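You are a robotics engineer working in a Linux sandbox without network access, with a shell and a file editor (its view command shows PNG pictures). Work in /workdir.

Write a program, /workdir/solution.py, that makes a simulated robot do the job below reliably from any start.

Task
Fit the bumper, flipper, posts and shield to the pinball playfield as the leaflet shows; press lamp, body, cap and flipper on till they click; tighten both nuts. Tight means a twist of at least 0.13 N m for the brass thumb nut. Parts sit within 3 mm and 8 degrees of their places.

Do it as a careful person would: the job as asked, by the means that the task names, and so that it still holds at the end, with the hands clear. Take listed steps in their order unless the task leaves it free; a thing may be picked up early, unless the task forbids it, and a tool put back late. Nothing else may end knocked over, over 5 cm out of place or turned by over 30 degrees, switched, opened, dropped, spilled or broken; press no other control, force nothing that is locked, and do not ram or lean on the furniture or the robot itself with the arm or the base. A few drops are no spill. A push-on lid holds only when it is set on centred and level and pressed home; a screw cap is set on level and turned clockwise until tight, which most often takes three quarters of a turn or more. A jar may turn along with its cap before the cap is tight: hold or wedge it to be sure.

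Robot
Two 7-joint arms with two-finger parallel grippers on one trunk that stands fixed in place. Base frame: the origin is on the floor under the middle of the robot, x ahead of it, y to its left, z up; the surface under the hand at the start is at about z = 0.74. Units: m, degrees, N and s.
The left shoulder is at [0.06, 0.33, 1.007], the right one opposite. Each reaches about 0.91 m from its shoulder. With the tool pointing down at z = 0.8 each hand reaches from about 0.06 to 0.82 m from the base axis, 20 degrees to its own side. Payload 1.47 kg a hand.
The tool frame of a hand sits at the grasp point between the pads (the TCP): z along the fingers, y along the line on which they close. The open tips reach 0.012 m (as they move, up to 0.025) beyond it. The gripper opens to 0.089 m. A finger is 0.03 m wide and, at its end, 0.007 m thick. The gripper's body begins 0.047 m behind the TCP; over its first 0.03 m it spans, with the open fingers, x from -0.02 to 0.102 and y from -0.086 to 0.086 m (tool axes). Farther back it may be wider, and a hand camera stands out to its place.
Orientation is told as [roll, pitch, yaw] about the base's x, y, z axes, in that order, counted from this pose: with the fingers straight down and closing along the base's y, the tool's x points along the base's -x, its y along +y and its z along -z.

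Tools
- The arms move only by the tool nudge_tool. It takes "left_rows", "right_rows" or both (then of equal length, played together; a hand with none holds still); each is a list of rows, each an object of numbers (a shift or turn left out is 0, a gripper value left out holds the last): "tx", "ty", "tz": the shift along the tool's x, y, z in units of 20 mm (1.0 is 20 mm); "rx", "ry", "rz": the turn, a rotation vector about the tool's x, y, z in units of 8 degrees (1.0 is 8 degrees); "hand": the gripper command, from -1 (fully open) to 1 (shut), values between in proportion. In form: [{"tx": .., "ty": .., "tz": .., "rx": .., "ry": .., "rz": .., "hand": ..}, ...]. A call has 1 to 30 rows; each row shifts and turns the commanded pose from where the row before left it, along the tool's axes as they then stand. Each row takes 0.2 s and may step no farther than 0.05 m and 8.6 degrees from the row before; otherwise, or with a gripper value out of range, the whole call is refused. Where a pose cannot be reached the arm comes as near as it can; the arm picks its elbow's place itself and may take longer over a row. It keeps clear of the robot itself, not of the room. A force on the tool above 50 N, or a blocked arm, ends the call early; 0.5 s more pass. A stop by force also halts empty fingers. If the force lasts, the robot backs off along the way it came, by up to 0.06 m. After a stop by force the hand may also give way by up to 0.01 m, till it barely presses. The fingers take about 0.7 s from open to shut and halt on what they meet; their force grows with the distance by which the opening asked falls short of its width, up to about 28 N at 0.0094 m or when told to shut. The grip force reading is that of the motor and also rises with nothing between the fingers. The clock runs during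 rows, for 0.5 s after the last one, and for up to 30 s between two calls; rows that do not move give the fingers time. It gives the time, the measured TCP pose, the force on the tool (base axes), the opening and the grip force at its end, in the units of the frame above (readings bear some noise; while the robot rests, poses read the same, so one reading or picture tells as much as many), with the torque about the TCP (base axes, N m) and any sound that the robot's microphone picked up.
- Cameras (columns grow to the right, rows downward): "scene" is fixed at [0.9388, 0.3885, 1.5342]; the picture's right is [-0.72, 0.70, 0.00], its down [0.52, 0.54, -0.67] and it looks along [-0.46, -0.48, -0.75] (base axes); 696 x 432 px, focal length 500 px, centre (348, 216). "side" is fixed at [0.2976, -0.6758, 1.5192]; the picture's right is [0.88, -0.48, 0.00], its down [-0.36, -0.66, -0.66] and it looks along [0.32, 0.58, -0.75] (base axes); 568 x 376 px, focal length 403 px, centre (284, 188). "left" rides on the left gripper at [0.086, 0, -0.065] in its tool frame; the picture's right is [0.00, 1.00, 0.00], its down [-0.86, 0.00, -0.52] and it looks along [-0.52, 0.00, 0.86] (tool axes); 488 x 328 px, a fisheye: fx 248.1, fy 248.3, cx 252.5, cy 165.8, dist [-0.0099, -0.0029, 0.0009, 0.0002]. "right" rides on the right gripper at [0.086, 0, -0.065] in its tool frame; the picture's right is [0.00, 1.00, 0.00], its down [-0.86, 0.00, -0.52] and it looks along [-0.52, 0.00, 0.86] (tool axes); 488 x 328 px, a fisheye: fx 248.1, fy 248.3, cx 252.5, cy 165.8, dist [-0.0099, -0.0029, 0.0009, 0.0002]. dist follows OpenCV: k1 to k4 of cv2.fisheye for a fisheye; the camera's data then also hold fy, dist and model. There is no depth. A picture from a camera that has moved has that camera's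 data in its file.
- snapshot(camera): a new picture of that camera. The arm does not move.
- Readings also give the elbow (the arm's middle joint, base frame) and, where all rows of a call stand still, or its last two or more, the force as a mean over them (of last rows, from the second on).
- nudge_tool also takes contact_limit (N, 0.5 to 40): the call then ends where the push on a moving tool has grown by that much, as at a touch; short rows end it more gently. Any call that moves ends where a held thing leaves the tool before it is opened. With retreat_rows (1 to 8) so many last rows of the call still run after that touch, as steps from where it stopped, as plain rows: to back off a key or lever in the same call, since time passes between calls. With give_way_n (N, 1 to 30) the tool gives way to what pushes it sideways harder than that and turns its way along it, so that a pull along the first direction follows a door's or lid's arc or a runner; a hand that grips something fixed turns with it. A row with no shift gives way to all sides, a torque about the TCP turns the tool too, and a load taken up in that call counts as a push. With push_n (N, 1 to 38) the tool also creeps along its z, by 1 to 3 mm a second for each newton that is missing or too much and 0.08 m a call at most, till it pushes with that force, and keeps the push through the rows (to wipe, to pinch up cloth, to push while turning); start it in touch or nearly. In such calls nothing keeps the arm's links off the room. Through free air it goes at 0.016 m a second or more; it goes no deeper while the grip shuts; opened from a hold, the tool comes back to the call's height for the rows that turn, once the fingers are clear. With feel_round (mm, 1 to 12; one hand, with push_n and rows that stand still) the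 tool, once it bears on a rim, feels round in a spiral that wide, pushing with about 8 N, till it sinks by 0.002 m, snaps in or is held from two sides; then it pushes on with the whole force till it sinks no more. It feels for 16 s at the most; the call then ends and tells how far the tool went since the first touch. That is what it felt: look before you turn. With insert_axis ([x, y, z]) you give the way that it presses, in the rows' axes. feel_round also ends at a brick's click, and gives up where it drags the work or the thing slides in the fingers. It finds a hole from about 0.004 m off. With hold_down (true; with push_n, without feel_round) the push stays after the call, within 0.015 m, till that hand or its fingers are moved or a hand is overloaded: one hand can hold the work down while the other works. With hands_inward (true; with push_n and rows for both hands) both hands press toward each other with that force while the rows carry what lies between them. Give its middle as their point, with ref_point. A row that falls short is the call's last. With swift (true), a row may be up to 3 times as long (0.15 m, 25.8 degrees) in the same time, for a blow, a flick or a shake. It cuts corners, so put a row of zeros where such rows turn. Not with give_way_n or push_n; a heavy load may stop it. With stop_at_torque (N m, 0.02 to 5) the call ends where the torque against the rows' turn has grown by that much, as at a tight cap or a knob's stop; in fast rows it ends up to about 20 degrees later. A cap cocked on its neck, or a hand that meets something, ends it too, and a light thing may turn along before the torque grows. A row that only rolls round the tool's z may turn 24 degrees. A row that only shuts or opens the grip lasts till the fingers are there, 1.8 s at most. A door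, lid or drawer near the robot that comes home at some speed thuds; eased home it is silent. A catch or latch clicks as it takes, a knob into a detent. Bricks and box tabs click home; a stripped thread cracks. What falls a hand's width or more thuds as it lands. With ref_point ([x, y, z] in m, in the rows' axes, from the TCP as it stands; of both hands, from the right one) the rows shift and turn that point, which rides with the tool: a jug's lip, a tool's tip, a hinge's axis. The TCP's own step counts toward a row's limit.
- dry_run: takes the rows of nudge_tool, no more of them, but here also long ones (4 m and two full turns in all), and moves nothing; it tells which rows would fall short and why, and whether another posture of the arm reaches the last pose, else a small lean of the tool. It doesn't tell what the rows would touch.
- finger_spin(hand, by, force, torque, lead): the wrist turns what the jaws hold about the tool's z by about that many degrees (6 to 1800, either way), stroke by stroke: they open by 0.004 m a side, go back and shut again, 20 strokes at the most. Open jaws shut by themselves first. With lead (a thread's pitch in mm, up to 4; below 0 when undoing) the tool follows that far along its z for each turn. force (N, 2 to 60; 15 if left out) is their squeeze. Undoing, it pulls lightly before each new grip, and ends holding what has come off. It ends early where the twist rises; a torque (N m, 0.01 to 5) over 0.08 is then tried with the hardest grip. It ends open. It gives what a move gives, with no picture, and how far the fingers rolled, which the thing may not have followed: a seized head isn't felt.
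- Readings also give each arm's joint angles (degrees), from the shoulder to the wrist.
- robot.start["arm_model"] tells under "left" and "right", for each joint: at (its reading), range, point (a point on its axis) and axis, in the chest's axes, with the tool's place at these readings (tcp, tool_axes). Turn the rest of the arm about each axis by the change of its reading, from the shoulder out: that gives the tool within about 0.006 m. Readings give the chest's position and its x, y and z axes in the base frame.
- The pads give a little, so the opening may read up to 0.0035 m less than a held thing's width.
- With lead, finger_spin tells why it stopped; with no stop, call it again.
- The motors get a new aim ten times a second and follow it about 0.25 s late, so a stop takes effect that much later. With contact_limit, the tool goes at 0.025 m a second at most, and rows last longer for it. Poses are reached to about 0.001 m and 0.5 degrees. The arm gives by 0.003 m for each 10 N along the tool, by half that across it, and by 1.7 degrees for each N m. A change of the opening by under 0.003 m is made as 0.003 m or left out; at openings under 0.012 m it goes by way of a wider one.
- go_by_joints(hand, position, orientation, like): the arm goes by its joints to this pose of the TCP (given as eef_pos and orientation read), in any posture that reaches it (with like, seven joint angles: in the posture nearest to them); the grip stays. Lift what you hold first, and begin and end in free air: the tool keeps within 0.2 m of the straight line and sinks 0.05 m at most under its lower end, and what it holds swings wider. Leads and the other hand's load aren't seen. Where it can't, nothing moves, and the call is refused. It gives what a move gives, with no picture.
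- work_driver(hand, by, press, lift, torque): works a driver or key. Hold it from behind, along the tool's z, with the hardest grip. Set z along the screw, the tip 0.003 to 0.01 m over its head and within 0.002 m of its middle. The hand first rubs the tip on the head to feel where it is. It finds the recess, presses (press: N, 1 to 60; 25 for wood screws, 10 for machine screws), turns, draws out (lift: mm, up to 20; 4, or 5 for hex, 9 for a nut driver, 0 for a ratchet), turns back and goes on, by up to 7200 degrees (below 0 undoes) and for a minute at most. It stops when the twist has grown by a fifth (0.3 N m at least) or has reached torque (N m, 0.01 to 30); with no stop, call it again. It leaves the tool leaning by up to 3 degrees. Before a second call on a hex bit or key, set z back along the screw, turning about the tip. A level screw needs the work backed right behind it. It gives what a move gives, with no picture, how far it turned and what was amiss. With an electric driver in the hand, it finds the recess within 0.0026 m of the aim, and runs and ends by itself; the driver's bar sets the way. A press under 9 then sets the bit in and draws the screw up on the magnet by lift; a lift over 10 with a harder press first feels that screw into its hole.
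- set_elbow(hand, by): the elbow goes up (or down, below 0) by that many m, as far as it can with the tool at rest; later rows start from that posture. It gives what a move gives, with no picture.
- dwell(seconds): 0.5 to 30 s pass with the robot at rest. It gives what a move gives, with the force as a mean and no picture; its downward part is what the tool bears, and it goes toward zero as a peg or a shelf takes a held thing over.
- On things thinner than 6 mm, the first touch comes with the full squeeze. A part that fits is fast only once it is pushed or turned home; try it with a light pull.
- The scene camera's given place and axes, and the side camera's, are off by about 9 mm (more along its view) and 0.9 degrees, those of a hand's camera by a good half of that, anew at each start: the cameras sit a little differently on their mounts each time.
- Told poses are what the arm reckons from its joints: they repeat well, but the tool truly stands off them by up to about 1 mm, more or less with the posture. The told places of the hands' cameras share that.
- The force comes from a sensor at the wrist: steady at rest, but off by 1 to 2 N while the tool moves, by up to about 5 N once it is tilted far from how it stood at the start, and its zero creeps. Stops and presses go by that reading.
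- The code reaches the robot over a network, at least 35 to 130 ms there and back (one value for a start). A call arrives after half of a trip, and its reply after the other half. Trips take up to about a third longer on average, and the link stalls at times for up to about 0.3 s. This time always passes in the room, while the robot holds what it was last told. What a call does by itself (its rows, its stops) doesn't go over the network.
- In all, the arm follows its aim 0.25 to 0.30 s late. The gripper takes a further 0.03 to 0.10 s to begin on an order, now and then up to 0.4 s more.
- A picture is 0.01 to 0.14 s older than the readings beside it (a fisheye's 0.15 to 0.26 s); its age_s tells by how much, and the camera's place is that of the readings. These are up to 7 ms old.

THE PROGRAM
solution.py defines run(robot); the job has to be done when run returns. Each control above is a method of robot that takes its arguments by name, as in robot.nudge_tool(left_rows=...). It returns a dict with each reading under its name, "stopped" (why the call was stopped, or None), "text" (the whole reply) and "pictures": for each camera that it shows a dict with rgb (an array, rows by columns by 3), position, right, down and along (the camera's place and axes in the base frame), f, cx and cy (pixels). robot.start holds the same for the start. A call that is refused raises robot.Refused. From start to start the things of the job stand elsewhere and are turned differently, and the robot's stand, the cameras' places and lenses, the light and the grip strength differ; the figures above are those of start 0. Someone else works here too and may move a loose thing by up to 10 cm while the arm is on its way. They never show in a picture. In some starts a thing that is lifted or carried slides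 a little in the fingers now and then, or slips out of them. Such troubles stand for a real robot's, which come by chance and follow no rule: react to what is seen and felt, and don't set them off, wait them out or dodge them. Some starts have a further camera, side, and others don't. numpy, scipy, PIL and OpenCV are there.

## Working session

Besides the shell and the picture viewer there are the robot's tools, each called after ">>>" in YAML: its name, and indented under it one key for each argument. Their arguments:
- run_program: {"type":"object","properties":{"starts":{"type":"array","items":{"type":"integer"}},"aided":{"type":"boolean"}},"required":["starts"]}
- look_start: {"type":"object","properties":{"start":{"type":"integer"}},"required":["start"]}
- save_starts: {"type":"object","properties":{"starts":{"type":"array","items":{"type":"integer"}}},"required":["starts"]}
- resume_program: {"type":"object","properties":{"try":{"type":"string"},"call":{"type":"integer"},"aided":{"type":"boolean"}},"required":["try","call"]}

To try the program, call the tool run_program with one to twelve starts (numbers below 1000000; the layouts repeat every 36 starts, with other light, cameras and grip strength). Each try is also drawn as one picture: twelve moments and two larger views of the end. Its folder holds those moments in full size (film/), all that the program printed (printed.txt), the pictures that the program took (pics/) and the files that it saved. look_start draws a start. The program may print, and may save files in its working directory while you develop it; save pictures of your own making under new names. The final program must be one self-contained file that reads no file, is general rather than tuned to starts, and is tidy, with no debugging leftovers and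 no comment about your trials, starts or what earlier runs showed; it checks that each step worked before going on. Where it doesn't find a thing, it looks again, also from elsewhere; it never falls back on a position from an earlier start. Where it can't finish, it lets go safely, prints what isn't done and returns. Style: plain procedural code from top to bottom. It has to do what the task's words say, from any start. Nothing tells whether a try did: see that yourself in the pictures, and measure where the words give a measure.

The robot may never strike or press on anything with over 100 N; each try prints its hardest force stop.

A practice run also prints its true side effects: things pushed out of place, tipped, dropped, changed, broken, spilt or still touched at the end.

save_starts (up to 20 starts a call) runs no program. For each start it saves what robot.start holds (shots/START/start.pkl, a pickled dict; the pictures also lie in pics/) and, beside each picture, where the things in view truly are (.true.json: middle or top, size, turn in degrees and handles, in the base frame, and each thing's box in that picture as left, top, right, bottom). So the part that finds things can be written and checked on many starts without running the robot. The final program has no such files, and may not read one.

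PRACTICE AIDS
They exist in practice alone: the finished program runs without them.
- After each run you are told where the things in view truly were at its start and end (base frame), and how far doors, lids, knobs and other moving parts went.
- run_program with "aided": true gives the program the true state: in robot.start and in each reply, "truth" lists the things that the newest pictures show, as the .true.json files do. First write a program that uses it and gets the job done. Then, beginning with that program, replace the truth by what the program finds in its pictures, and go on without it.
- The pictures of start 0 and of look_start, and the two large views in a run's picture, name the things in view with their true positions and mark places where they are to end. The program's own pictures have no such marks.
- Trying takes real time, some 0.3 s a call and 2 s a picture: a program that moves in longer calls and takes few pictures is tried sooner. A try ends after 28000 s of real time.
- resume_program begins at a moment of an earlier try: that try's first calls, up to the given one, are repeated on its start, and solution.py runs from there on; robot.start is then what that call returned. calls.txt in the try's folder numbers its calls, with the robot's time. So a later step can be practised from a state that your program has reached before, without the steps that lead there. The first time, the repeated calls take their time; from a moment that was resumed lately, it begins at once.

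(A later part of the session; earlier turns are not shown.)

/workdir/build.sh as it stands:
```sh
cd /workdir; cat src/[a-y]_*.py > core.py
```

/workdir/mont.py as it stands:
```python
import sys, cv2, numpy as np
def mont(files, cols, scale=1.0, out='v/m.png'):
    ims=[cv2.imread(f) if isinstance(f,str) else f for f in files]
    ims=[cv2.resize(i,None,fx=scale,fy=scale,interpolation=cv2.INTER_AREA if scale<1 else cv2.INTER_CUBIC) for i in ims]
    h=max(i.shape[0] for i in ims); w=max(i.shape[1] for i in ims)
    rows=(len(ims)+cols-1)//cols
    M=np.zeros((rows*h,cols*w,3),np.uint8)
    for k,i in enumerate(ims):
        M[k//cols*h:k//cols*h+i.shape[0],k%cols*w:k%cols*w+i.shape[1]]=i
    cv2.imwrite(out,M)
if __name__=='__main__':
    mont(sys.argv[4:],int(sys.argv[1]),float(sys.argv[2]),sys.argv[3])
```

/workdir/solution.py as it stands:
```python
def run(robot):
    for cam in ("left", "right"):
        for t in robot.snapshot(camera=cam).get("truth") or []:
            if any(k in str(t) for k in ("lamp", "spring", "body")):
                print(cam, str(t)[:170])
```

>>> resume_program:
  try: "036_start233"
  call: 247
  aided: true

```text
start 233: the program ran to its end; ended at 391 s after 2 calls; force stops 0; side effects: none; picture: runs/037_start233/film.png
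truly, at the start (base frame, m): pinball playfield piece middle [0.641, 0.004, 0.775], turned 93.0 degrees; skirt spring middle [0.631, 0.275, 0.744], turned -72.0 degrees; yellow bumper skirt middle [0.445, 0.266, 0.748], turned -53.0 degrees; kicker ring middle [0.707, 0.241, 0.758], turned 44.0 degrees; green star post middle [0.468, -0.055, 0.752], turned 150.0 degrees; green star post middle [0.601, -0.223, 0.752], turned -68.0 degrees; green star post middle [0.652, -0.275, 0.752], turned 6.0 degrees; orange slingshot shield middle [0.72, -0.203, 0.759], turned -103.0 degrees; orange bumper lamp middle [0.788, 0.261, 0.746], turned 107.0 degrees; white bumper body middle [0.542, 0.229, 0.755], turned 54.0 degrees; red bumper cap middle [0.478, 0.386, 0.75], turned 145.0 degrees; flipper bat middle [0.45, -0.18, 0.751], turned 9.0 degrees; brass thumb nut middle [0.562, -0.272, 0.746], turned -134.0 degrees; brass thumb nut middle [0.518, -0.202, 0.746], turned -54.0 degrees; drilled oak block middle [0.707, 0.268, 0.749], turned -79.0 degrees
truly, at the end (base frame, m): pinball playfield piece middle [0.641, 0.004, 0.775], turned 93.0 degrees; skirt spring middle [0.624, -0.069, 0.778], turned -113.0 degrees; yellow bumper skirt middle [0.624, -0.069, 0.785], turned -81.0 degrees; kicker ring middle [0.624, -0.069, 0.782], turned -87.0 degrees; green star post middle [0.468, -0.055, 0.752], turned 150.0 degrees; green star post middle [0.601, -0.223, 0.752], turned -68.0 degrees; green star post middle [0.652, -0.275, 0.752], turned 6.0 degrees; orange slingshot shield middle [0.72, -0.203, 0.759], turned -103.0 degrees; orange bumper lamp middle [0.624, -0.069, 0.812], turned -120.0 degrees; white bumper body middle [0.624, -0.068, 0.812], turned -64.0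 degrees; red bumper cap middle [0.478, 0.386, 0.75], turned 145.0 degrees; flipper bat middle [0.45, -0.18, 0.751], turned 9.0 degrees; brass thumb nut middle [0.562, -0.272, 0.746], turned -134.0 degrees; brass thumb nut middle [0.518, -0.202, 0.746], turned -54.0 degrees; round oak rest middle [0.724, -0.21, 0.749], turned -103.0 degrees; pinball leaflet middle [0.887, -0.075, 0.873], turned -88.0 degrees
left {'name': 'skirt spring', 'centre': [0.624, -0.069, 0.778], 'size': [0.021, 0.022, 0.009], 'yaw': -113.0, 'tilt': 0, 'foot_top_z': [0.774, 0.783]}
left {'name': 'orange bumper lamp', 'centre': [0.624, -0.069, 0.812], 'size': [0.013, 0.013, 0.026], 'yaw': -120.0, 'tilt': 0, 'foot_top_z': [0.799, 0.825]}
left {'name': 'white bumper body', 'centre': [0.624, -0.068, 0.812], 'size': [0.047, 0.048, 0.031], 'yaw': -64.0, 'tilt': 0, 'foot_top_z': [0.796, 0.827]}
right {'name': 'skirt spring', 'centre': [0.624, -0.069, 0.778], 'size': [0.021, 0.022, 0.009], 'yaw': -113.0, 'tilt': 0, 'foot_top_z': [0.774, 0.783]}
right {'name': 'orange bumper lamp', 'centre': [0.624, -0.069, 0.812], 'size': [0.013, 0.013, 0.026], 'yaw': -120.0, 'tilt': 0, 'foot_top_z': [0.799, 0.825]}
right {'name': 'white bumper body', 'centre': [0.624, -0.068, 0.812], 'size': [0.047, 0.048, 0.031], 'yaw': -64.0, 'tilt': 0, 'foot_top_z': [0.796, 0.827]}
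```

>>> resume_program:
  try: "036_start234"
  call: 271
  aided: true

```text
start 234: the program ran to its end; ended at 420 s after 2 calls; force stops 0; side effects: none; picture: runs/038_start234/film.png
truly, at the start (base frame, m): pinball playfield piece middle [0.654, 0.068, 0.775], turned -100.0 degrees; skirt spring middle [0.459, 0.031, 0.744], turned -172.0 degrees; yellow bumper skirt middle [0.597, 0.355, 0.748], turned -39.0 degrees; kicker ring middle [0.52, 0.268, 0.753], turned -4.0 degrees; green star post middle [0.793, 0.114, 0.752], turned -13.0 degrees; green star post middle [0.494, -0.048, 0.752], turned -11.0 degrees; green star post middle [0.467, -0.182, 0.752], turned -112.0 degrees; orange slingshot shield middle [0.59, -0.197, 0.759], turned -126.0 degrees; orange bumper lamp middle [0.827, 0.047, 0.746], turned 50.0 degrees; white bumper body middle [0.493, 0.108, 0.755], turned 150.0 degrees; red bumper cap middle [0.572, 0.475, 0.75], turned -109.0 degrees; flipper bat middle [0.733, -0.205, 0.751], turned -23.0 degrees; brass thumb nut middle [0.594, -0.275, 0.746], turned -129.0 degrees; brass thumb nut middle [0.761, -0.13, 0.746], turned 61.0 degrees; round oak rest middle [0.591, -0.206, 0.749], turned -126.0 degrees; drilled oak block middle [0.756, 0.315, 0.749], turned -92.0 degrees
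truly, at the end (base frame, m): pinball playfield piece middle [0.654, 0.069, 0.775], turned -100.0 degrees; skirt spring middle [0.686, 0.136, 0.778], turned -167.0 degrees; yellow bumper skirt middle [0.686, 0.137, 0.785], turned -67.0 degrees; kicker ring middle [0.688, 0.137, 0.782], turned 80.0 degrees; green star post middle [0.793, 0.114, 0.752], turned -13.0 degrees; green star post middle [0.494, -0.048, 0.752], turned -11.0 degrees; green star post middle [0.467, -0.182, 0.752], turned -112.0 degrees; orange slingshot shield middle [0.59, -0.197, 0.759], turned -126.0 degrees; orange bumper lamp middle [0.686, 0.137, 0.812], turned 140.0 degrees; white bumper body middle [0.686, 0.136, 0.812], turned 174.0 degrees; red bumper cap middle [0.572, 0.475, 0.75], turned -109.0 degrees; flipper bat middle [0.733, -0.205, 0.751], turned -23.0 degrees; brass thumb nut middle [0.594, -0.275, 0.746], turned -129.0 degrees; brass thumb nut middle [0.761, -0.13, 0.746], turned 61.0 degrees; drilled oak block middle [0.756, 0.315, 0.749], turned -92.0 degrees; pinball leaflet middle [0.959, -0.019, 0.873], turned -93.0 degrees
left {'name': 'skirt spring', 'centre': [0.686, 0.136, 0.778], 'size': [0.021, 0.022, 0.009], 'yaw': -167.0, 'tilt': 0, 'foot_top_z': [0.774, 0.783]}
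left {'name': 'orange bumper lamp', 'centre': [0.686, 0.137, 0.812], 'size': [0.013, 0.013, 0.026], 'yaw': 140.0, 'tilt': 0, 'foot_top_z': [0.799, 0.825]}
left {'name': 'white bumper body', 'centre': [0.686, 0.136, 0.812], 'size': [0.047, 0.048, 0.031], 'yaw': 174.0, 'tilt': 0, 'foot_top_z': [0.796, 0.827]}
right {'name': 'skirt spring', 'centre': [0.686, 0.136, 0.778], 'size': [0.021, 0.022, 0.009], 'yaw': -167.0, 'tilt': 0, 'foot_top_z': [0.774, 0.783]}
right {'name': 'orange bumper lamp', 'centre': [0.686, 0.137, 0.812], 'size': [0.013, 0.013, 0.026], 'yaw': 140.0, 'tilt': 0, 'foot_top_z': [0.799, 0.825]}
right {'name': 'white bumper body', 'centre': [0.686, 0.136, 0.812], 'size': [0.047, 0.048, 0.031], 'yaw': 174.0, 'tilt': 0, 'foot_top_z': [0.796, 0.827]}
```

>>> resume_program:
  try: "036_start236"
  call: 227
  aided: true

```text
start 236: the program ran to its end; ended at 344 s after 2 calls; force stops 0; side effects: none; picture: runs/039_start236/film.png
truly, at the start (base frame, m): pinball playfield piece middle [0.638, -0.018, 0.775], turned -88.0 degrees; skirt spring middle [0.867, 0.249, 0.744], turned 110.0 degrees; yellow bumper skirt middle [0.465, 0.198, 0.748], turned -53.0 degrees; kicker ring middle [0.7, 0.401, 0.753], turned -96.0 degrees; green star post middle [0.503, -0.229, 0.752], turned -103.0 degrees; green star post middle [0.486, -0.356, 0.752], turned -161.0 degrees; green star post middle [0.801, -0.117, 0.752], turned -94.0 degrees; orange slingshot shield middle [0.687, -0.253, 0.759], turned -102.0 degrees; orange bumper lamp middle [0.57, 0.201, 0.746], turned -13.0 degrees; white bumper body middle [0.483, -0.044, 0.755], turned -35.0 degrees; red bumper cap middle [0.592, 0.313, 0.75], turned -138.0 degrees;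 flipper bat middle [0.598, -0.239, 0.751], turned -88.0 degrees; brass thumb nut middle [0.723, -0.365, 0.746], turned 166.0 degrees; brass thumb nut middle [0.907, -0.343, 0.746], turned 4.0 degrees; round oak rest middle [0.692, -0.261, 0.749], turned -102.0 degrees; drilled oak block middle [0.722, 0.251, 0.749], turned -88.0 degrees
truly, at the end (base frame, m): pinball playfield piece middle [0.638, -0.018, 0.775], turned -88.0 degrees; yellow bumper skirt middle [0.655, 0.054, 0.785], turned -66.0 degrees; kicker ring middle [0.654, 0.055, 0.782], turned -88.0 degrees; green star post middle [0.503, -0.229, 0.752], turned -103.0 degrees; green star post middle [0.486, -0.356, 0.752], turned -161.0 degrees; green star post middle [0.801, -0.117, 0.752], turned -94.0 degrees; orange slingshot shield middle [0.687, -0.253, 0.759], turned -102.0 degrees; orange bumper lamp middle [0.655, 0.055, 0.812], turned 62.0 degrees; white bumper body middle [0.655, 0.055, 0.812], turned -18.0 degrees; red bumper cap middle [0.592, 0.313, 0.75], turned -138.0 degrees; flipper bat middle [0.598, -0.239, 0.751], turned -88.0 degrees; brass thumb nut middle [0.723, -0.365, 0.746], turned 166.0 degrees; brass thumb nut middle [0.907, -0.343, 0.746], turned 4.0 degrees; drilled oak block middle [0.722, 0.251, 0.749], turned -88.0 degrees; pinball leaflet middle [0.933, -0.018, 0.873], turned -83.0 degrees; round oak rest middle [0.692, -0.261, 0.749], turned -102.0 degrees
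left {'name': 'skirt spring', 'centre': [0.655, 0.055, 0.778], 'size': [0.021, 0.022, 0.009], 'yaw': 7.0, 'tilt': 0, 'foot_top_z': [0.774, 0.783]}
left {'name': 'orange bumper lamp', 'centre': [0.655, 0.055, 0.812], 'size': [0.013, 0.013, 0.026], 'yaw': 62.0, 'tilt': 0, 'foot_top_z': [0.799, 0.825]}
left {'name': 'white bumper body', 'centre': [0.655, 0.055, 0.812], 'size': [0.047, 0.048, 0.031], 'yaw': -18.0, 'tilt': 0, 'foot_top_z': [0.796, 0.827]}
right {'name': 'skirt spring', 'centre': [0.655, 0.055, 0.778], 'size': [0.021, 0.022, 0.009], 'yaw': 7.0, 'tilt': 0, 'foot_top_z': [0.774, 0.783]}
right {'name': 'orange bumper lamp', 'centre': [0.655, 0.055, 0.812], 'size': [0.013, 0.013, 0.026], 'yaw': 62.0, 'tilt': 0, 'foot_top_z': [0.799, 0.825]}
right {'name': 'white bumper body', 'centre': [0.655, 0.055, 0.812], 'size': [0.047, 0.048, 0.031], 'yaw': -18.0, 'tilt': 0, 'foot_top_z': [0.796, 0.827]}
```

```bash
cd /workdir && cp v/clean3.py solution.py && cmp solution.py runs/036_start233/solution.py && echo restored
```

```text
restored
```

>>> run_program:
  starts: [245,246,247,248,249,250,251,252,253,254,255,256]

```text
start 245: the program ran to its end; ended at 1076 s after 678 calls; force stops 0; side effects: none; picture: runs/040_start245/film.png
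truly, at the start (base frame, m): pinball playfield piece middle [0.571, 0.191, 0.775], turned -79.0 degrees; skirt spring middle [0.352, 0.375, 0.744], turned -180.0 degrees; yellow bumper skirt middle [0.332, 0.516, 0.748], turned 11.0 degrees; kicker ring middle [0.559, 0.576, 0.753], turned -70.0 degrees; green star post middle [0.849, -0.03, 0.752], turned 19.0 degrees; green star post middle [0.466, 0.02, 0.752], turned 36.0 degrees; green star post middle [0.722, -0.119, 0.752], turned -178.0 degrees; orange slingshot shield middle [0.676, -0.049, 0.759], turned -49.0 degrees; orange bumper lamp middle [0.414, 0.417, 0.746], turned -95.0 degrees; white bumper body middle [0.417, 0.356, 0.755], turned -173.0 degrees; red bumper cap middle [0.404, 0.568, 0.75], turned 69.0 degrees; flipper bat middle [0.426, 0.165, 0.751], turned 122.0 degrees; brass thumb nut middle [0.774, 0.076, 0.746], turned -43.0 degrees; brass thumb nut middle [0.556, -0.02, 0.746], turned -25.0 degrees; drilled oak block middle [0.624, 0.472, 0.749], turned -79.0 degrees; cracked player middle [0.44, 0.683, 0.75], turned -79.0 degrees
truly, at the end (base frame, m): pinball playfield piece middle [0.57, 0.191, 0.775], turned -80.0 degrees; skirt spring middle [0.576, 0.265, 0.778], turned 160.0 degrees; yellow bumper skirt middle [0.576, 0.265, 0.785], turned -24.0 degrees; kicker ring middle [0.576, 0.265, 0.782], turned -80.0 degrees; green star post middle [0.65, 0.096, 0.786], turned 75.0 degrees; green star post middle [0.638, 0.144, 0.786], turned 62.0 degrees; green star post middle [0.606, 0.094, 0.786], turned -156.0 degrees; orange slingshot shield middle [0.624, 0.116, 0.799], turned -80.0 degrees; orange bumper lamp middle [0.577, 0.265, 0.812], turned 101.0 degrees; white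 bumper body middle [0.577, 0.265, 0.811], turned -175.0 degrees; red bumper cap middle [0.577, 0.265, 0.83], turned -26.0 degrees; flipper bat middle [0.537, 0.118, 0.787], turned -80.0 degrees; brass thumb nut middle [0.65, 0.096, 0.807], turned -52.0 degrees; brass thumb nut middle [0.606, 0.094, 0.807], turned -32.0 degrees; cracked player middle [0.44, 0.683, 0.75], turned -79.0 degrees; red player middle [0.339, 0.785, 0.75], turned -79.0 degrees
All parts are fitted.

start 246: the program ran to its end; ended at 877 s after 586 calls; force stops 0; side effects: none; picture: runs/040_start246/film.png
truly, at the start (base frame, m): pinball playfield piece middle [0.639, 0.042, 0.775], turned -91.0 degrees; skirt spring middle [0.474, 0.385, 0.744], turned 39.0 degrees; yellow bumper skirt middle [0.556, 0.459, 0.748], turned 177.0 degrees; kicker ring middle [0.439, 0.266, 0.753], turned -146.0 degrees; green star post middle [0.532, -0.162, 0.752], turned 60.0 degrees; green star post middle [0.495, -0.046, 0.752], turned 105.0 degrees; green star post middle [0.633, -0.251, 0.752], turned -67.0 degrees; orange slingshot shield middle [0.723, -0.147, 0.759], turned -87.0 degrees; orange bumper lamp middle [0.509, 0.035, 0.746], turned 6.0 degrees; white bumper body middle [0.556, 0.344, 0.755], turned 162.0 degrees; red bumper cap middle [0.41, 0.156, 0.75], turned 152.0 degrees; flipper bat middle [0.459, -0.156, 0.751], turned 149.0 degrees; brass thumb nut middle [0.495, -0.26, 0.746], turned 113.0 degrees; brass thumb nut middle [0.594, -0.149, 0.746], turned 4.0 degrees; drilled oak block middle [0.669, 0.329, 0.749], turned -85.0 degrees; round oak rest middle [0.729, -0.153, 0.749], turned -87.0 degrees
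truly, at the end (base frame, m): pinball playfield piece middle [0.637, 0.041, 0.775], turned -91.0 degrees; yellow bumper skirt middle [0.659, 0.113, 0.785], turned 146.0 degrees; kicker ring middle [0.657, 0.112, 0.782], turned 89.0 degrees; green star post middle [0.697, -0.068, 0.786], turned 73.0 degrees; green star post middle [0.653, -0.061, 0.786], turned 104.0 degrees; green star post middle [0.694, -0.018, 0.786], turned -54.0 degrees; orange slingshot shield middle [0.676, -0.043, 0.799], turned -91.0 degrees; orange bumper lamp middle [0.659, 0.113, 0.812], turned 90.0 degrees; white bumper body middle [0.659, 0.113, 0.811], turned 146.0 degrees; red bumper cap middle [0.659, 0.113, 0.83], turned 166.0 degrees; flipper bat middle [0.59, -0.024, 0.787], turned -90.0 degrees; brass thumb nut middle [0.697, -0.068, 0.807], turned 77.0 degrees; brass thumb nut middle [0.653, -0.061, 0.807], turned 15.0 degrees; red player middle [0.418, 0.671, 0.75], turned -85.0 degrees; cracked player middle [0.508, 0.558, 0.75], turned -85.0 degrees; red player middle [0.498, 0.678, 0.75], turned -85.0 degrees
All parts are fitted.

start 247: the program ran to its end; ended at 951 s after 600 calls; force stops 0; side effects: none; picture: runs/040_start247/film.png
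truly, at the start (base frame, m): pinball playfield piece middle [0.521, 0.388, 0.775], turned -47.0 degrees; skirt spring middle [0.654, 0.476, 0.744], turned -72.0 degrees; yellow bumper skirt middle [0.316, 0.526, 0.748], turned -145.0 degrees; kicker ring middle [0.576, 0.744, 0.753], turned 91.0 degrees; green star post middle [0.406, 0.329, 0.752], turned 142.0 degrees; green star post middle [0.398, 0.256, 0.752], turned 56.0 degrees; green star post middle [0.622, 0.125, 0.752], turned -40.0 degrees; orange slingshot shield middle [0.696, 0.232, 0.759], turned -52.0 degrees; orange bumper lamp middle [0.597, 0.566, 0.746], turned 164.0 degrees; white bumper body middle [0.324, 0.372, 0.755], turned 107.0 degrees; red bumper cap middle [0.282, 0.629, 0.75], turned -12.0 degrees; flipper bat middle [0.542, 0.115, 0.751], turned -66.0 degrees; brass thumb nut middle [0.799, 0.24, 0.746], turned -77.0 degrees; brass thumb nut middle [0.654, 0.068, 0.746], turned -156.0 degrees; drilled oak block middle [0.454, 0.659, 0.749], turned -51.0 degrees; cracked player middle [0.194, 0.761, 0.75], turned -51.0 degrees
truly, at the end (base frame, m): pinball playfield piece middle [0.521, 0.388, 0.775], turned -47.0 degrees; skirt spring middle [0.486, 0.454, 0.778], turned -45.0 degrees; yellow bumper skirt middle [0.487, 0.454, 0.785], turned -177.0 degrees; kicker ring middle [0.487, 0.454, 0.782], turned -47.0 degrees; green star post middle [0.64, 0.351, 0.786], turned 125.0 degrees; green star post middle [0.604, 0.325, 0.786], turned 70.0 degrees; green star post middle [0.603, 0.385, 0.786], turned -11.0 degrees; orange slingshot shield middle [0.607, 0.354, 0.799], turned -47.0 degrees; orange bumper lamp middle [0.486, 0.454, 0.812], turned 87.0 degrees; white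 bumper body middle [0.486, 0.454, 0.811], turned 103.0 degrees; red bumper cap middle [0.486, 0.454, 0.83], turned -105.0 degrees; flipper bat middle [0.532, 0.308, 0.787], turned -47.0 degrees; brass thumb nut middle [0.64, 0.351, 0.807], turned -156.0 degrees; brass thumb nut middle [0.603, 0.325, 0.807], turned -147.0 degrees; drilled oak block middle [0.454, 0.659, 0.749], turned -51.0 degrees; cracked player middle [0.194, 0.761, 0.75], turned -51.0 degrees
All parts are fitted.

start 248: the program ran to its end; ended at 929 s after 595 calls; force stops 0; side effects: none; picture: runs/040_start248/film.png
truly, at the start (base frame, m): pinball playfield piece middle [0.634, -0.01, 0.775], turned 173.0 degrees; skirt spring middle [0.59, 0.376, 0.744], turned 21.0 degrees; yellow bumper skirt middle [0.564, 0.307, 0.748], turned -41.0 degrees; kicker ring middle [0.752, 0.227, 0.759], turned -5.0 degrees; green star post middle [0.607, -0.279, 0.752], turned 73.0 degrees; green star post middle [0.821, -0.383, 0.752], turned -176.0 degrees; green star post middle [0.521, -0.305, 0.752], turned -134.0 degrees; orange slingshot shield middle [0.647, -0.172, 0.759], turned -124.0 degrees; orange bumper lamp middle [0.499, 0.218, 0.746], turned 94.0 degrees; white bumper body middle [0.922, 0.208, 0.755], turned -178.0 degrees; red bumper cap middle [0.581, 0.166, 0.75], turned -82.0 degrees; flipper bat middle [0.731, -0.265, 0.751], turned -86.0 degrees; brass thumb nut middle [0.576, -0.165, 0.746], turned 18.0 degrees; brass thumb nut middle [0.447, -0.172, 0.746], turned 161.0 degrees; round oak rest middle [0.648, -0.18, 0.749], turned -124.0 degrees; drilled oak block middle [0.748, 0.195, 0.749], turned -107.0 degrees
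truly, at the end (base frame, m): pinball playfield piece middle [0.634, -0.008, 0.775], turned 172.0 degrees; skirt spring middle [0.702, -0.037, 0.778], turned 13.0 degrees; yellow bumper skirt middle [0.702, -0.037, 0.785], turned -34.0 degrees; kicker ring middle [0.702, -0.039, 0.782], turned -8.0 degrees; green star post middle [0.568, -0.058, 0.786], turned 95.0 degrees; green star post middle [0.518, -0.055, 0.786], turned -93.0 degrees; orange slingshot shield middle [0.545, -0.036, 0.799], turned 172.0 degrees; white bumper body middle [0.702, -0.038, 0.811], turned -141.0 degrees; red bumper cap middle [0.702, -0.038, 0.83], turned -104.0 degrees; flipper bat middle [0.575, 0.047, 0.787], turned 172.0 degrees; brass thumb nut middle [0.518, -0.055, 0.807], turned -5.0 degrees; brass thumb nut middle [0.53, -0.012, 0.807], turned 150.0 degrees
All parts are fitted.

start 249: the program ran to its end; ended at 1995 s after 1025 calls; force stops 1, the hardest at 76 N; side effects: none; picture: runs/040_start249/film.png
truly, at the start (base frame, m): pinball playfield piece middle [0.698, 0.113, 0.775], turned -79.0 degrees; skirt spring middle [0.803, 0.41, 0.744], turned -48.0 degrees; yellow bumper skirt middle [0.476, 0.385, 0.748], turned -150.0 degrees; kicker ring middle [0.544, 0.187, 0.753], turned 102.0 degrees; green star post middle [0.55, 0.123, 0.752], turned -11.0 degrees; green star post middle [0.547, -0.09, 0.752], turned 49.0 degrees; green star post middle [0.58, 0.047, 0.752], turned -15.0 degrees; orange slingshot shield middle [0.853, 0.026, 0.759], turned -80.0 degrees; orange bumper lamp middle [0.821, 0.25, 0.746], turned -107.0 degrees; white bumper body middle [0.516, 0.063, 0.755], turned -165.0 degrees; red bumper cap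 middle [0.556, 0.289, 0.75], turned -99.0 degrees; flipper bat middle [0.633, -0.104, 0.751], turned 53.0 degrees; brass thumb nut middle [0.699, -0.191, 0.746], turned 25.0 degrees; brass thumb nut middle [0.831, -0.179, 0.746], turned -125.0 degrees
truly, at the end (base frame, m): pinball playfield piece middle [0.671, 0.101, 0.775], turned -87.0 degrees; skirt spring middle [0.687, 0.173, 0.778], turned -90.0 degrees; yellow bumper skirt middle [0.687, 0.174, 0.785], turned 180.0 degrees; kicker ring middle [0.685, 0.173, 0.782], turned 93.0 degrees; green star post middle [0.739, -0.004, 0.786], turned 81.0 degrees; green star post middle [0.732, 0.046, 0.786], turned 67.0 degrees; green star post middle [0.694, 0.0, 0.786], turned -35.0 degrees; orange slingshot shield middle [0.716, 0.02, 0.799], turned -87.0 degrees; orange bumper lamp middle [0.687, 0.174, 0.812], turned -179.0 degrees; white bumper body middle [0.687, 0.174, 0.811], turned -161.0 degrees; red bumper cap middle [0.687, 0.174, 0.83], turned -126.0 degrees; flipper bat middle [0.628, 0.033, 0.787], turned -87.0 degrees; brass thumb nut middle [0.694, 0.0, 0.807], turned -5.0 degrees; brass thumb nut middle [0.738, -0.004, 0.807], turned -140.0 degrees; red player middle [0.453, 0.704, 0.75], turned -79.0 degrees; cracked player middle [0.555, 0.602, 0.75], turned -79.0 degrees
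The flipper slipped out of the fingers.
All parts are fitted.

start 250: the program ran to its end; ended at 942 s after 608 calls; force stops 0; side effects: none; picture: runs/040_start250/film.png
truly, at the start (base frame, m): pinball playfield piece middle [0.603, 0.201, 0.775], turned -82.0 degrees; skirt spring middle [0.469, 0.551, 0.744], turned -56.0 degrees; yellow bumper skirt middle [0.591, 0.601, 0.748], turned 177.0 degrees; kicker ring middle [0.726, 0.359, 0.753], turned -136.0 degrees; green star post middle [0.757, 0.119, 0.752], turned -9.0 degrees; green star post middle [0.732, 0.253, 0.752], turned -34.0 degrees; green star post middle [0.454, 0.204, 0.752], turned -78.0 degrees; orange slingshot shield middle [0.758, 0.008, 0.759], turned -63.0 degrees; orange bumper lamp middle [0.418, 0.572, 0.746], turned -174.0 degrees; white bumper body middle [0.565, 0.482, 0.755], turned -146.0 degrees; red bumper cap middle [0.47, 0.417, 0.75], turned -65.0 degrees; flipper bat middle [0.555, -0.03, 0.751], turned -72.0 degrees; brass thumb nut middle [0.618, -0.051, 0.746], turned 22.0 degrees; brass thumb nut middle [0.476, 0.043, 0.746], turned 68.0 degrees; drilled oak block middle [0.657, 0.477, 0.749], turned -82.0 degrees; cracked player middle [0.483, 0.696, 0.75], turned -82.0 degrees
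truly, at the end (base frame, m): pinball playfield piece middle [0.602, 0.2, 0.775], turned -82.0 degrees; skirt spring middle [0.612, 0.274, 0.778], turned -78.0 degrees; yellow bumper skirt middle [0.612, 0.274, 0.785], turned 139.0 degrees; kicker ring middle [0.612, 0.274, 0.782], turned 98.0 degrees; green star post middle [0.679, 0.102, 0.786], turned -15.0 degrees; green star post middle [0.635, 0.102, 0.786], turned -26.0 degrees; green star post middle [0.668, 0.151, 0.786], turned -84.0 degrees; orange slingshot shield middle [0.654, 0.123, 0.799], turned -82.0 degrees; orange bumper lamp middle [0.612, 0.274, 0.812], turned 83.0 degrees; white bumper body middle [0.612, 0.274, 0.811], turned -167.0 degrees; red bumper cap middle [0.612, 0.274, 0.83], turned -86.0 degrees; flipper bat middle [0.566, 0.128, 0.787], turned -81.0 degrees; brass thumb nut middle [0.679, 0.102, 0.807], turned 28.0 degrees; brass thumb nut middle [0.635, 0.102, 0.807], turned 57.0 degrees; cracked player middle [0.483, 0.696, 0.75], turned -82.0 degrees; red player middle [0.386, 0.803, 0.75], turned -82.0 degrees
All parts are fitted.

start 251: the program ran to its end; ended at 935 s after 619 calls; force stops 0; side effects: none; picture: runs/040_start251/film.png
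truly, at the start (base frame, m): pinball playfield piece middle [0.724, -0.036, 0.775], turned -103.0 degrees; skirt spring middle [0.497, -0.025, 0.744], turned -28.0 degrees; yellow bumper skirt middle [0.705, 0.21, 0.748], turned 129.0 degrees; kicker ring middle [0.591, 0.123, 0.753], turned -137.0 degrees; green star post middle [0.518, -0.132, 0.752], turned -127.0 degrees; green star post middle [0.526, -0.196, 0.752], turned 33.0 degrees; green star post middle [0.535, -0.07, 0.752], turned -57.0 degrees; orange slingshot shield middle [0.746, -0.272, 0.759], turned -96.0 degrees; orange bumper lamp middle [0.622, 0.379, 0.746], turned -72.0 degrees; white bumper body middle [0.491, 0.203, 0.755], turned -40.0 degrees; red bumper cap middle [0.74, 0.324, 0.75], turned 11.0 degrees; flipper bat middle [0.466, -0.307, 0.751], turned -11.0 degrees; brass thumb nut middle [0.591, -0.076, 0.746], turned -22.0 degrees; brass thumb nut middle [0.553, -0.249, 0.746], turned -1.0 degrees
truly, at the end (base frame, m): pinball playfield piece middle [0.722, -0.037, 0.775], turned -103.0 degrees; skirt spring middle [0.757, 0.029, 0.778], turned -146.0 degrees; yellow bumper skirt middle [0.757, 0.029, 0.785], turned 87.0 degrees; kicker ring middle [0.755, 0.029, 0.782], turned 77.0 degrees; green star post middle [0.717, -0.141, 0.786], turned -141.0 degrees; green star post middle [0.759, -0.156, 0.786], turned -25.0 degrees; green star post middle [0.766, -0.106, 0.786], turned -39.0 degrees; orange slingshot shield middle [0.742, -0.127, 0.799], turned -103.0 degrees; orange bumper lamp middle [0.757, 0.029, 0.812], turned 92.0 degrees; white bumper body middle [0.757, 0.029, 0.811], turned -38.0 degrees; red bumper cap middle [0.757, 0.029, 0.83], turned 13.0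 degrees; flipper bat middle [0.662, -0.091, 0.787], turned -102.0 degrees; brass thumb nut middle [0.759, -0.156, 0.807], turned -54.0 degrees; brass thumb nut middle [0.717, -0.14, 0.807], turned -17.0 degrees
All parts are fitted.

start 252: the program ran to its end; ended at 1015 s after 619 calls; force stops 0; side effects: none; picture: runs/040_start252/film.png
truly, at the start (base frame, m): pinball playfield piece middle [0.619, -0.082, 0.775], turned -98.0 degrees; skirt spring middle [0.458, 0.057, 0.744], turned 70.0 degrees; yellow bumper skirt middle [0.518, 0.284, 0.748], turned 152.0 degrees; kicker ring middle [0.656, 0.109, 0.753], turned -97.0 degrees; green star post middle [0.446, -0.198, 0.752], turned -137.0 degrees; green star post middle [0.635, -0.406, 0.752], turned 50.0 degrees; green star post middle [0.497, -0.276, 0.752], turned -151.0 degrees; orange slingshot shield middle [0.592, -0.301, 0.759], turned -91.0 degrees; orange bumper lamp middle [0.59, 0.273, 0.746], turned -146.0 degrees; white bumper body middle [0.511, 0.175, 0.755], turned 91.0 degrees; red bumper cap middle [0.483, -0.049, 0.75], turned 17.0 degrees; flipper bat middle [0.424, -0.303, 0.751], turned -8.0 degrees; brass thumb nut middle [0.721, -0.299, 0.746], turned -143.0 degrees; brass thumb nut middle [0.512, -0.453, 0.746], turned -28.0 degrees; round oak rest middle [0.598, -0.308, 0.749], turned -91.0 degrees; drilled oak block middle [0.751, 0.166, 0.749], turned -98.0 degrees
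truly, at the end (base frame, m): pinball playfield piece middle [0.624, -0.074, 0.775], turned -100.0 degrees; skirt spring middle [0.657, -0.007, 0.778], turned 44.0 degrees; yellow bumper skirt middle [0.657, -0.007, 0.785], turned 126.0 degrees; kicker ring middle [0.658, -0.008, 0.782], turned 80.0 degrees; green star post middle [0.665, -0.192, 0.786], turned -133.0 degrees; green star post middle [0.67, -0.142, 0.786], turned 83.0 degrees; green star post middle [0.623, -0.178, 0.786], turned -132.0 degrees; orange slingshot shield middle [0.649, -0.163, 0.799], turned -101.0 degrees; orange bumper lamp middle [0.657, -0.007, 0.812], turned 80.0 degrees; white bumper body middle [0.657, -0.007, 0.811], turned 67.0 degrees; red bumper cap middle [0.657, -0.007, 0.83], turned 22.0 degrees; flipper bat middle [0.566, -0.13, 0.787], turned -100.0 degrees; brass thumb nut middle [0.665, -0.192, 0.807], turned 112.0 degrees; brass thumb nut middle [0.623, -0.178, 0.807], turned 17.0 degrees
All parts are fitted.

start 253: the program ran to its end; ended at 1366 s after 835 calls; force stops 0; side effects: none; picture: runs/040_start253/film.png
truly, at the start (base frame, m): pinball playfield piece middle [0.684, 0.065, 0.775], turned -82.0 degrees; skirt spring middle [0.426, 0.18, 0.744], turned 33.0 degrees; yellow bumper skirt middle [0.483, 0.448, 0.748], turned 91.0 degrees; kicker ring middle [0.637, 0.273, 0.753], turned 111.0 degrees; green star post middle [0.522, -0.245, 0.752], turned -72.0 degrees; green star post middle [0.505, 0.064, 0.752], turned -57.0 degrees; green star post middle [0.657, -0.146, 0.752], turned -1.0 degrees; orange slingshot shield middle [0.8, -0.128, 0.759], turned -98.0 degrees; orange bumper lamp middle [0.61, 0.401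, 0.746], turned 160.0 degrees; white bumper body middle [0.476, 0.246, 0.755], turned -13.0 degrees; red bumper cap middle [0.526, 0.132, 0.75], turned -157.0 degrees; flipper bat middle [0.794, -0.226, 0.751], turned 106.0 degrees; brass thumb nut middle [0.881, -0.238, 0.746], turned 13.0 degrees; brass thumb nut middle [0.524, -0.154, 0.746], turned 135.0 degrees
truly, at the end (base frame, m): pinball playfield piece middle [0.681, 0.063, 0.775], turned -83.0 degrees; skirt spring middle [0.692, 0.137, 0.778], turned 26.0 degrees; yellow bumper skirt middle [0.693, 0.137, 0.785], turned 53.0 degrees; kicker ring middle [0.692, 0.136, 0.782], turned 97.0 degrees; green star post middle [0.747, 0.012, 0.786], turned -50.0 degrees; green star post middle [0.757, -0.036, 0.786], turned -109.0 degrees; green star post middle [0.712, -0.036, 0.786], turned 6.0 degrees; orange slingshot shield middle [0.732, -0.014, 0.799], turned -83.0 degrees; white bumper body middle [0.692, 0.137, 0.811], turned -20.0 degrees; red bumper cap middle [0.692, 0.137, 0.83], turned 150.0 degrees; flipper bat middle [0.644, -0.008, 0.787], turned -83.0 degrees; brass thumb nut middle [0.756, -0.036, 0.807], turned 17.0 degrees; brass thumb nut middle [0.712, -0.036, 0.807], turned 168.0 degrees; red player middle [0.46, 0.679, 0.75], turned -85.0 degrees; cracked player middle [0.55, 0.566, 0.75], turned -85.0 degrees
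All parts are fitted.

start 254: the program ran to its end; ended at 906 s after 587 calls; force stops 0; side effects: none; picture: runs/040_start254/film.png
truly, at the start (base frame, m): pinball playfield piece middle [0.666, -0.028, 0.775], turned -90.0 degrees; skirt spring middle [0.566, 0.237, 0.744], turned -98.0 degrees; yellow bumper skirt middle [0.49, 0.14, 0.748], turned 148.0 degrees; kicker ring middle [0.651, 0.369, 0.753], turned -156.0 degrees; green star post middle [0.493, 0.001, 0.752], turned -126.0 degrees; green star post middle [0.826, -0.21, 0.752], turned -134.0 degrees; green star post middle [0.585, -0.352, 0.752], turned 96.0 degrees; orange slingshot shield middle [0.756, -0.269, 0.759], turned -69.0 degrees; orange bumper lamp middle [0.538, 0.316, 0.746], turned -89.0 degrees; white bumper body middle [0.499, -0.121, 0.755], turned -9.0 degrees; red bumper cap middle [0.586, 0.153, 0.75], turned -173.0 degrees; flipper bat middle [0.644, -0.229, 0.751], turned -145.0 degrees; brass thumb nut middle [0.549, -0.235, 0.746], turned 95.0 degrees; brass thumb nut middle [0.717, -0.355, 0.746], turned 104.0 degrees; drilled oak block middle [0.722, 0.227, 0.749], turned -85.0 degrees; cracked player middle [0.564, 0.457, 0.75], turned -85.0 degrees
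truly, at the end (base frame, m): pinball playfield piece middle [0.664, -0.029, 0.775], turned -91.0 degrees; skirt spring middle [0.685, 0.043, 0.778], turned -115.0 degrees; yellow bumper skirt middle [0.685, 0.043, 0.785], turned 147.0 degrees; kicker ring middle [0.684, 0.042, 0.782], turned 89.0 degrees; green star post middle [0.721, -0.088, 0.786], turned -127.0 degrees; green star post middle [0.724, -0.138, 0.786], turned -135.0 degrees; green star post middle [0.681, -0.131, 0.786], turned 110.0 degrees; orange slingshot shield middle [0.704, -0.113, 0.799], turned -91.0 degrees; orange bumper lamp middle [0.685, 0.043, 0.812], turned 89.0 degrees; white bumper body middle [0.685, 0.043, 0.811], turned 5.0 degrees; red bumper cap middle [0.685, 0.043, 0.83], turned -130.0 degrees; flipper bat middle [0.617, -0.094, 0.787], turned -91.0 degrees; brass thumb nut middle [0.725, -0.138, 0.807], turned 60.0 degrees; brass thumb nut middle [0.681, -0.131, 0.807], turned 100.0 degrees; red player middle [0.474, 0.57, 0.75], turned -85.0 degrees; red player middle [0.554, 0.577, 0.75], turned -85.0 degrees
All parts are fitted.

start 255: the program ran to its end; ended at 948 s after 636 calls; force stops 0; side effects: none; picture: runs/040_start255/film.png
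truly, at the start (base frame, m): pinball playfield piece middle [0.508, 0.243, 0.775], turned -15.0 degrees; skirt spring middle [0.417, 0.061, 0.744], turned 143.0 degrees; yellow bumper skirt middle [0.411, 0.563, 0.748], turned -94.0 degrees; kicker ring middle [0.627, 0.627, 0.762], turned 64.0 degrees; green star post middle [0.638, 0.025, 0.752], turned -14.0 degrees; green star post middle [0.709, 0.067, 0.752], turned -91.0 degrees; green star post middle [0.486, 0.052, 0.752], turned 4.0 degrees; orange slingshot shield middle [0.562, -0.021, 0.759], turned -80.0 degrees; orange bumper lamp middle [0.33, 0.526, 0.746], turned -12.0 degrees; white bumper body middle [0.494, 0.459, 0.755], turned -173.0 degrees; red bumper cap middle [0.407, 0.431, 0.75], turned -72.0 degrees; flipper bat middle [0.464, -0.024, 0.751], turned -27.0 degrees; brass thumb nut middle [0.447, -0.159, 0.746], turned 45.0 degrees; brass thumb nut middle [0.64, 0.08, 0.746], turned -157.0 degrees; round oak rest middle [0.569, -0.026, 0.749], turned -80.0 degrees; cracked player middle [0.458, 0.716, 0.75], turned -82.0 degrees
truly, at the end (base frame, m): pinball playfield piece middle [0.507, 0.242, 0.775], turned -15.0 degrees; skirt spring middle [0.442, 0.28, 0.778], turned 173.0 degrees; yellow bumper skirt middle [0.443, 0.28, 0.785], turned -139.0 degrees; kicker ring middle [0.443, 0.28, 0.782], turned -15.0 degrees; green star post middle [0.578, 0.282, 0.786], turned 0.0 degrees; green star post middle [0.628, 0.273, 0.786], turned -90.0 degrees; green star post middle [0.611, 0.232, 0.786], turned 0.0 degrees; orange slingshot shield middle [0.598, 0.259, 0.799], turned -15.0 degrees; orange bumper lamp middle [0.443, 0.28, 0.812], turned 60.0 degrees; white bumper body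 middle [0.443, 0.28, 0.811], turned 97.0 degrees; red bumper cap middle [0.443, 0.28, 0.83], turned -101.0 degrees; flipper bat middle [0.558, 0.181, 0.787], turned -17.0 degrees; brass thumb nut middle [0.61, 0.233, 0.807], turned 56.0 degrees; brass thumb nut middle [0.628, 0.274, 0.807], turned 170.0 degrees; cracked player middle [0.458, 0.716, 0.75], turned -82.0 degrees; red player middle [0.362, 0.823, 0.75], turned -82.0 degrees
All parts are fitted.

start 256: the program ran to its end; ended at 1082 s after 672 calls; force stops 0; side effects: none; picture: runs/040_start256/film.png
truly, at the start (base frame, m): pinball playfield piece middle [0.539, 0.176, 0.775], turned 101.0 degrees; skirt spring middle [0.425, 0.137, 0.744], turned 110.0 degrees; yellow bumper skirt middle [0.446, 0.373, 0.748], turned -177.0 degrees; kicker ring middle [0.685, 0.439, 0.753], turned 115.0 degrees; green star post middle [0.755, 0.095, 0.752], turned 0.0 degrees; green star post middle [0.693, 0.045, 0.752], turned 58.0 degrees; green star post middle [0.602, -0.109, 0.752], turned -47.0 degrees; orange slingshot shield middle [0.783, -0.031, 0.759], turned -82.0 degrees; orange bumper lamp middle [0.778, 0.4, 0.746], turned -36.0 degrees; white bumper body middle [0.697, 0.166, 0.755], turned 153.0 degrees; red bumper cap middle [0.615, 0.528, 0.75], turned 65.0 degrees; flipper bat middle [0.669, -0.032, 0.751], turned -139.0 degrees; brass thumb nut middle [0.436, -0.03, 0.746], turned 127.0 degrees; brass thumb nut middle [0.477, -0.136, 0.746], turned -12.0 degrees
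truly, at the end (base frame, m): pinball playfield piece middle [0.54, 0.177, 0.775], turned 100.0 degrees; skirt spring middle [0.533, 0.102, 0.778], turned 134.0 degrees; yellow bumper skirt middle [0.533, 0.103, 0.785], turned 164.0 degrees; kicker ring middle [0.534, 0.104, 0.782], turned 100.0 degrees; green star post middle [0.459, 0.272, 0.786], turned 56.0 degrees; green star post middle [0.503, 0.274, 0.786], turned 84.0 degrees; green star post middle [0.472, 0.224, 0.786], turned -6.0 degrees; orange slingshot shield middle [0.486, 0.252, 0.799], turned 101.0 degrees; orange bumper lamp middle [0.533, 0.103, 0.812], turned -22.0 degrees; white bumper body middle [0.533, 0.103, 0.811], turned 149.0 degrees; red bumper cap middle [0.533, 0.103, 0.83], turned 36.0 degrees; flipper bat middle [0.573, 0.25, 0.787], turned 100.0 degrees; brass thumb nut middle [0.459, 0.272, 0.807], turned 147.0 degrees; brass thumb nut middle [0.503, 0.274, 0.807], turned 9.0 degrees; cracked player middle [0.476, 0.663, 0.75], turned -81.0 degrees; red player middle [0.379, 0.769, 0.75], turned -81.0 degrees
All parts are fitted.
```

```bash
cd /workdir; grep -v -E "s (nudge_tool|go_by_joints|dwell|snapshot)$" runs/040_start249/calls.txt | head; cat pics.py; cat br.sh; cat mk.sh
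```

```text
import sys,glob,cv2
from mont import mont
def pics(run):
    fs=sorted([f for f in glob.glob(f'runs/{run}/pics/*.png') if '/000_' not in f],key=lambda f:int(f.split('/')[-1].split('_')[0]))
    cs=[l.split() for l in open(f'runs/{run}/calls.txt') if 'snapshot' in l]
    return [(int(c[0]),float(c[1]),f) for c,f in zip(cs,fs)]
if __name__=='__main__':
    run,a,b=sys.argv[1],float(sys.argv[2]),float(sys.argv[3]); sc=float(sys.argv[4]) if len(sys.argv)>4 else 0.6
    ims=[]
    for n,t,f in pics(run):
        if a<=t<=b:
            im=cv2.imread(f); cv2.putText(im,f'{n} {t:.0f}s {f.split("/")[-1][:-4]}',(60,20),0,.7,(0,255,255),2); ims.append(im)
    print(len(ims)); mont(ims[:30],int(1500/488/sc),sc)
# brief: the unusual lines of some runs
for d in "$@"; do echo "== $(basename $d)"; awk '/^[a-z]+ (left|right|NO) (direct|STAGE|PLAN)/{h=$0; p=0; if($0~/STAGE|NO PLAN/){print; p=1}; go=1; next} go && /MISS|refused|posture|found|doubt|FAILED|END|   grip|   down|!!|   top|   feel|strokes|tight/ && !/torque grew/ {if(!p && $0!~/END/){print h; p=1}; print} !go && /doubt|refused|posture|!!/ && !/ring/{print}' $d/log.txt | sed -E "s/ +/ /g; s/\['touch'\]/T/g; s/ \[\]//; s/\[ /[/g; s/ \]/]/g; s/; the commanded pose.*//; s/\['the (left|right) tool went.*//" | cut -c1-130 | head -${N:-40}; done
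# development build: one file with the dev hooks in
cd /workdir; ./build.sh
(echo 'import sys; sys.path.insert(0,"/workdir"); import dev'; cat core.py) > solution.py
python3 -m pyflakes core.py 2>/dev/null | grep -Ev "'(note_plan|note|st|keep|heard|true_offset|checkpoint|begin_dev|end_dev)'"
```

View /workdir/runs/040_start249/film.png

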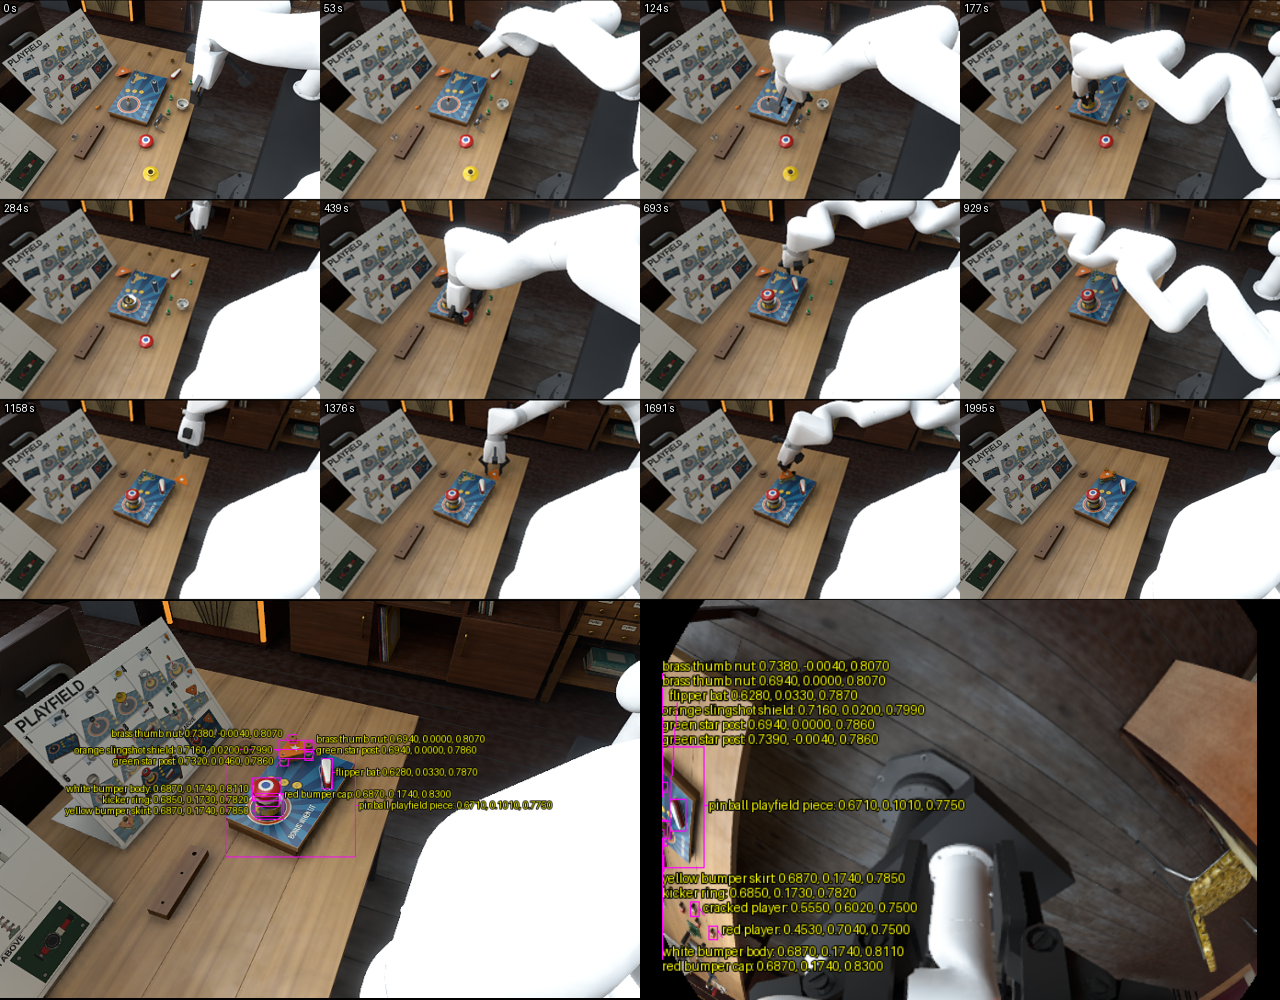

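```bash
cd /workdir && sh mk.sh; head -3 solution.py | cut -c1-100; python3 pics.py 040_start249 800 1500 0.42
```

```text
import sys; sys.path.insert(0,"/workdir"); import dev
"""Assemble the pinball playfield piece as its leaflet shows.

36
```

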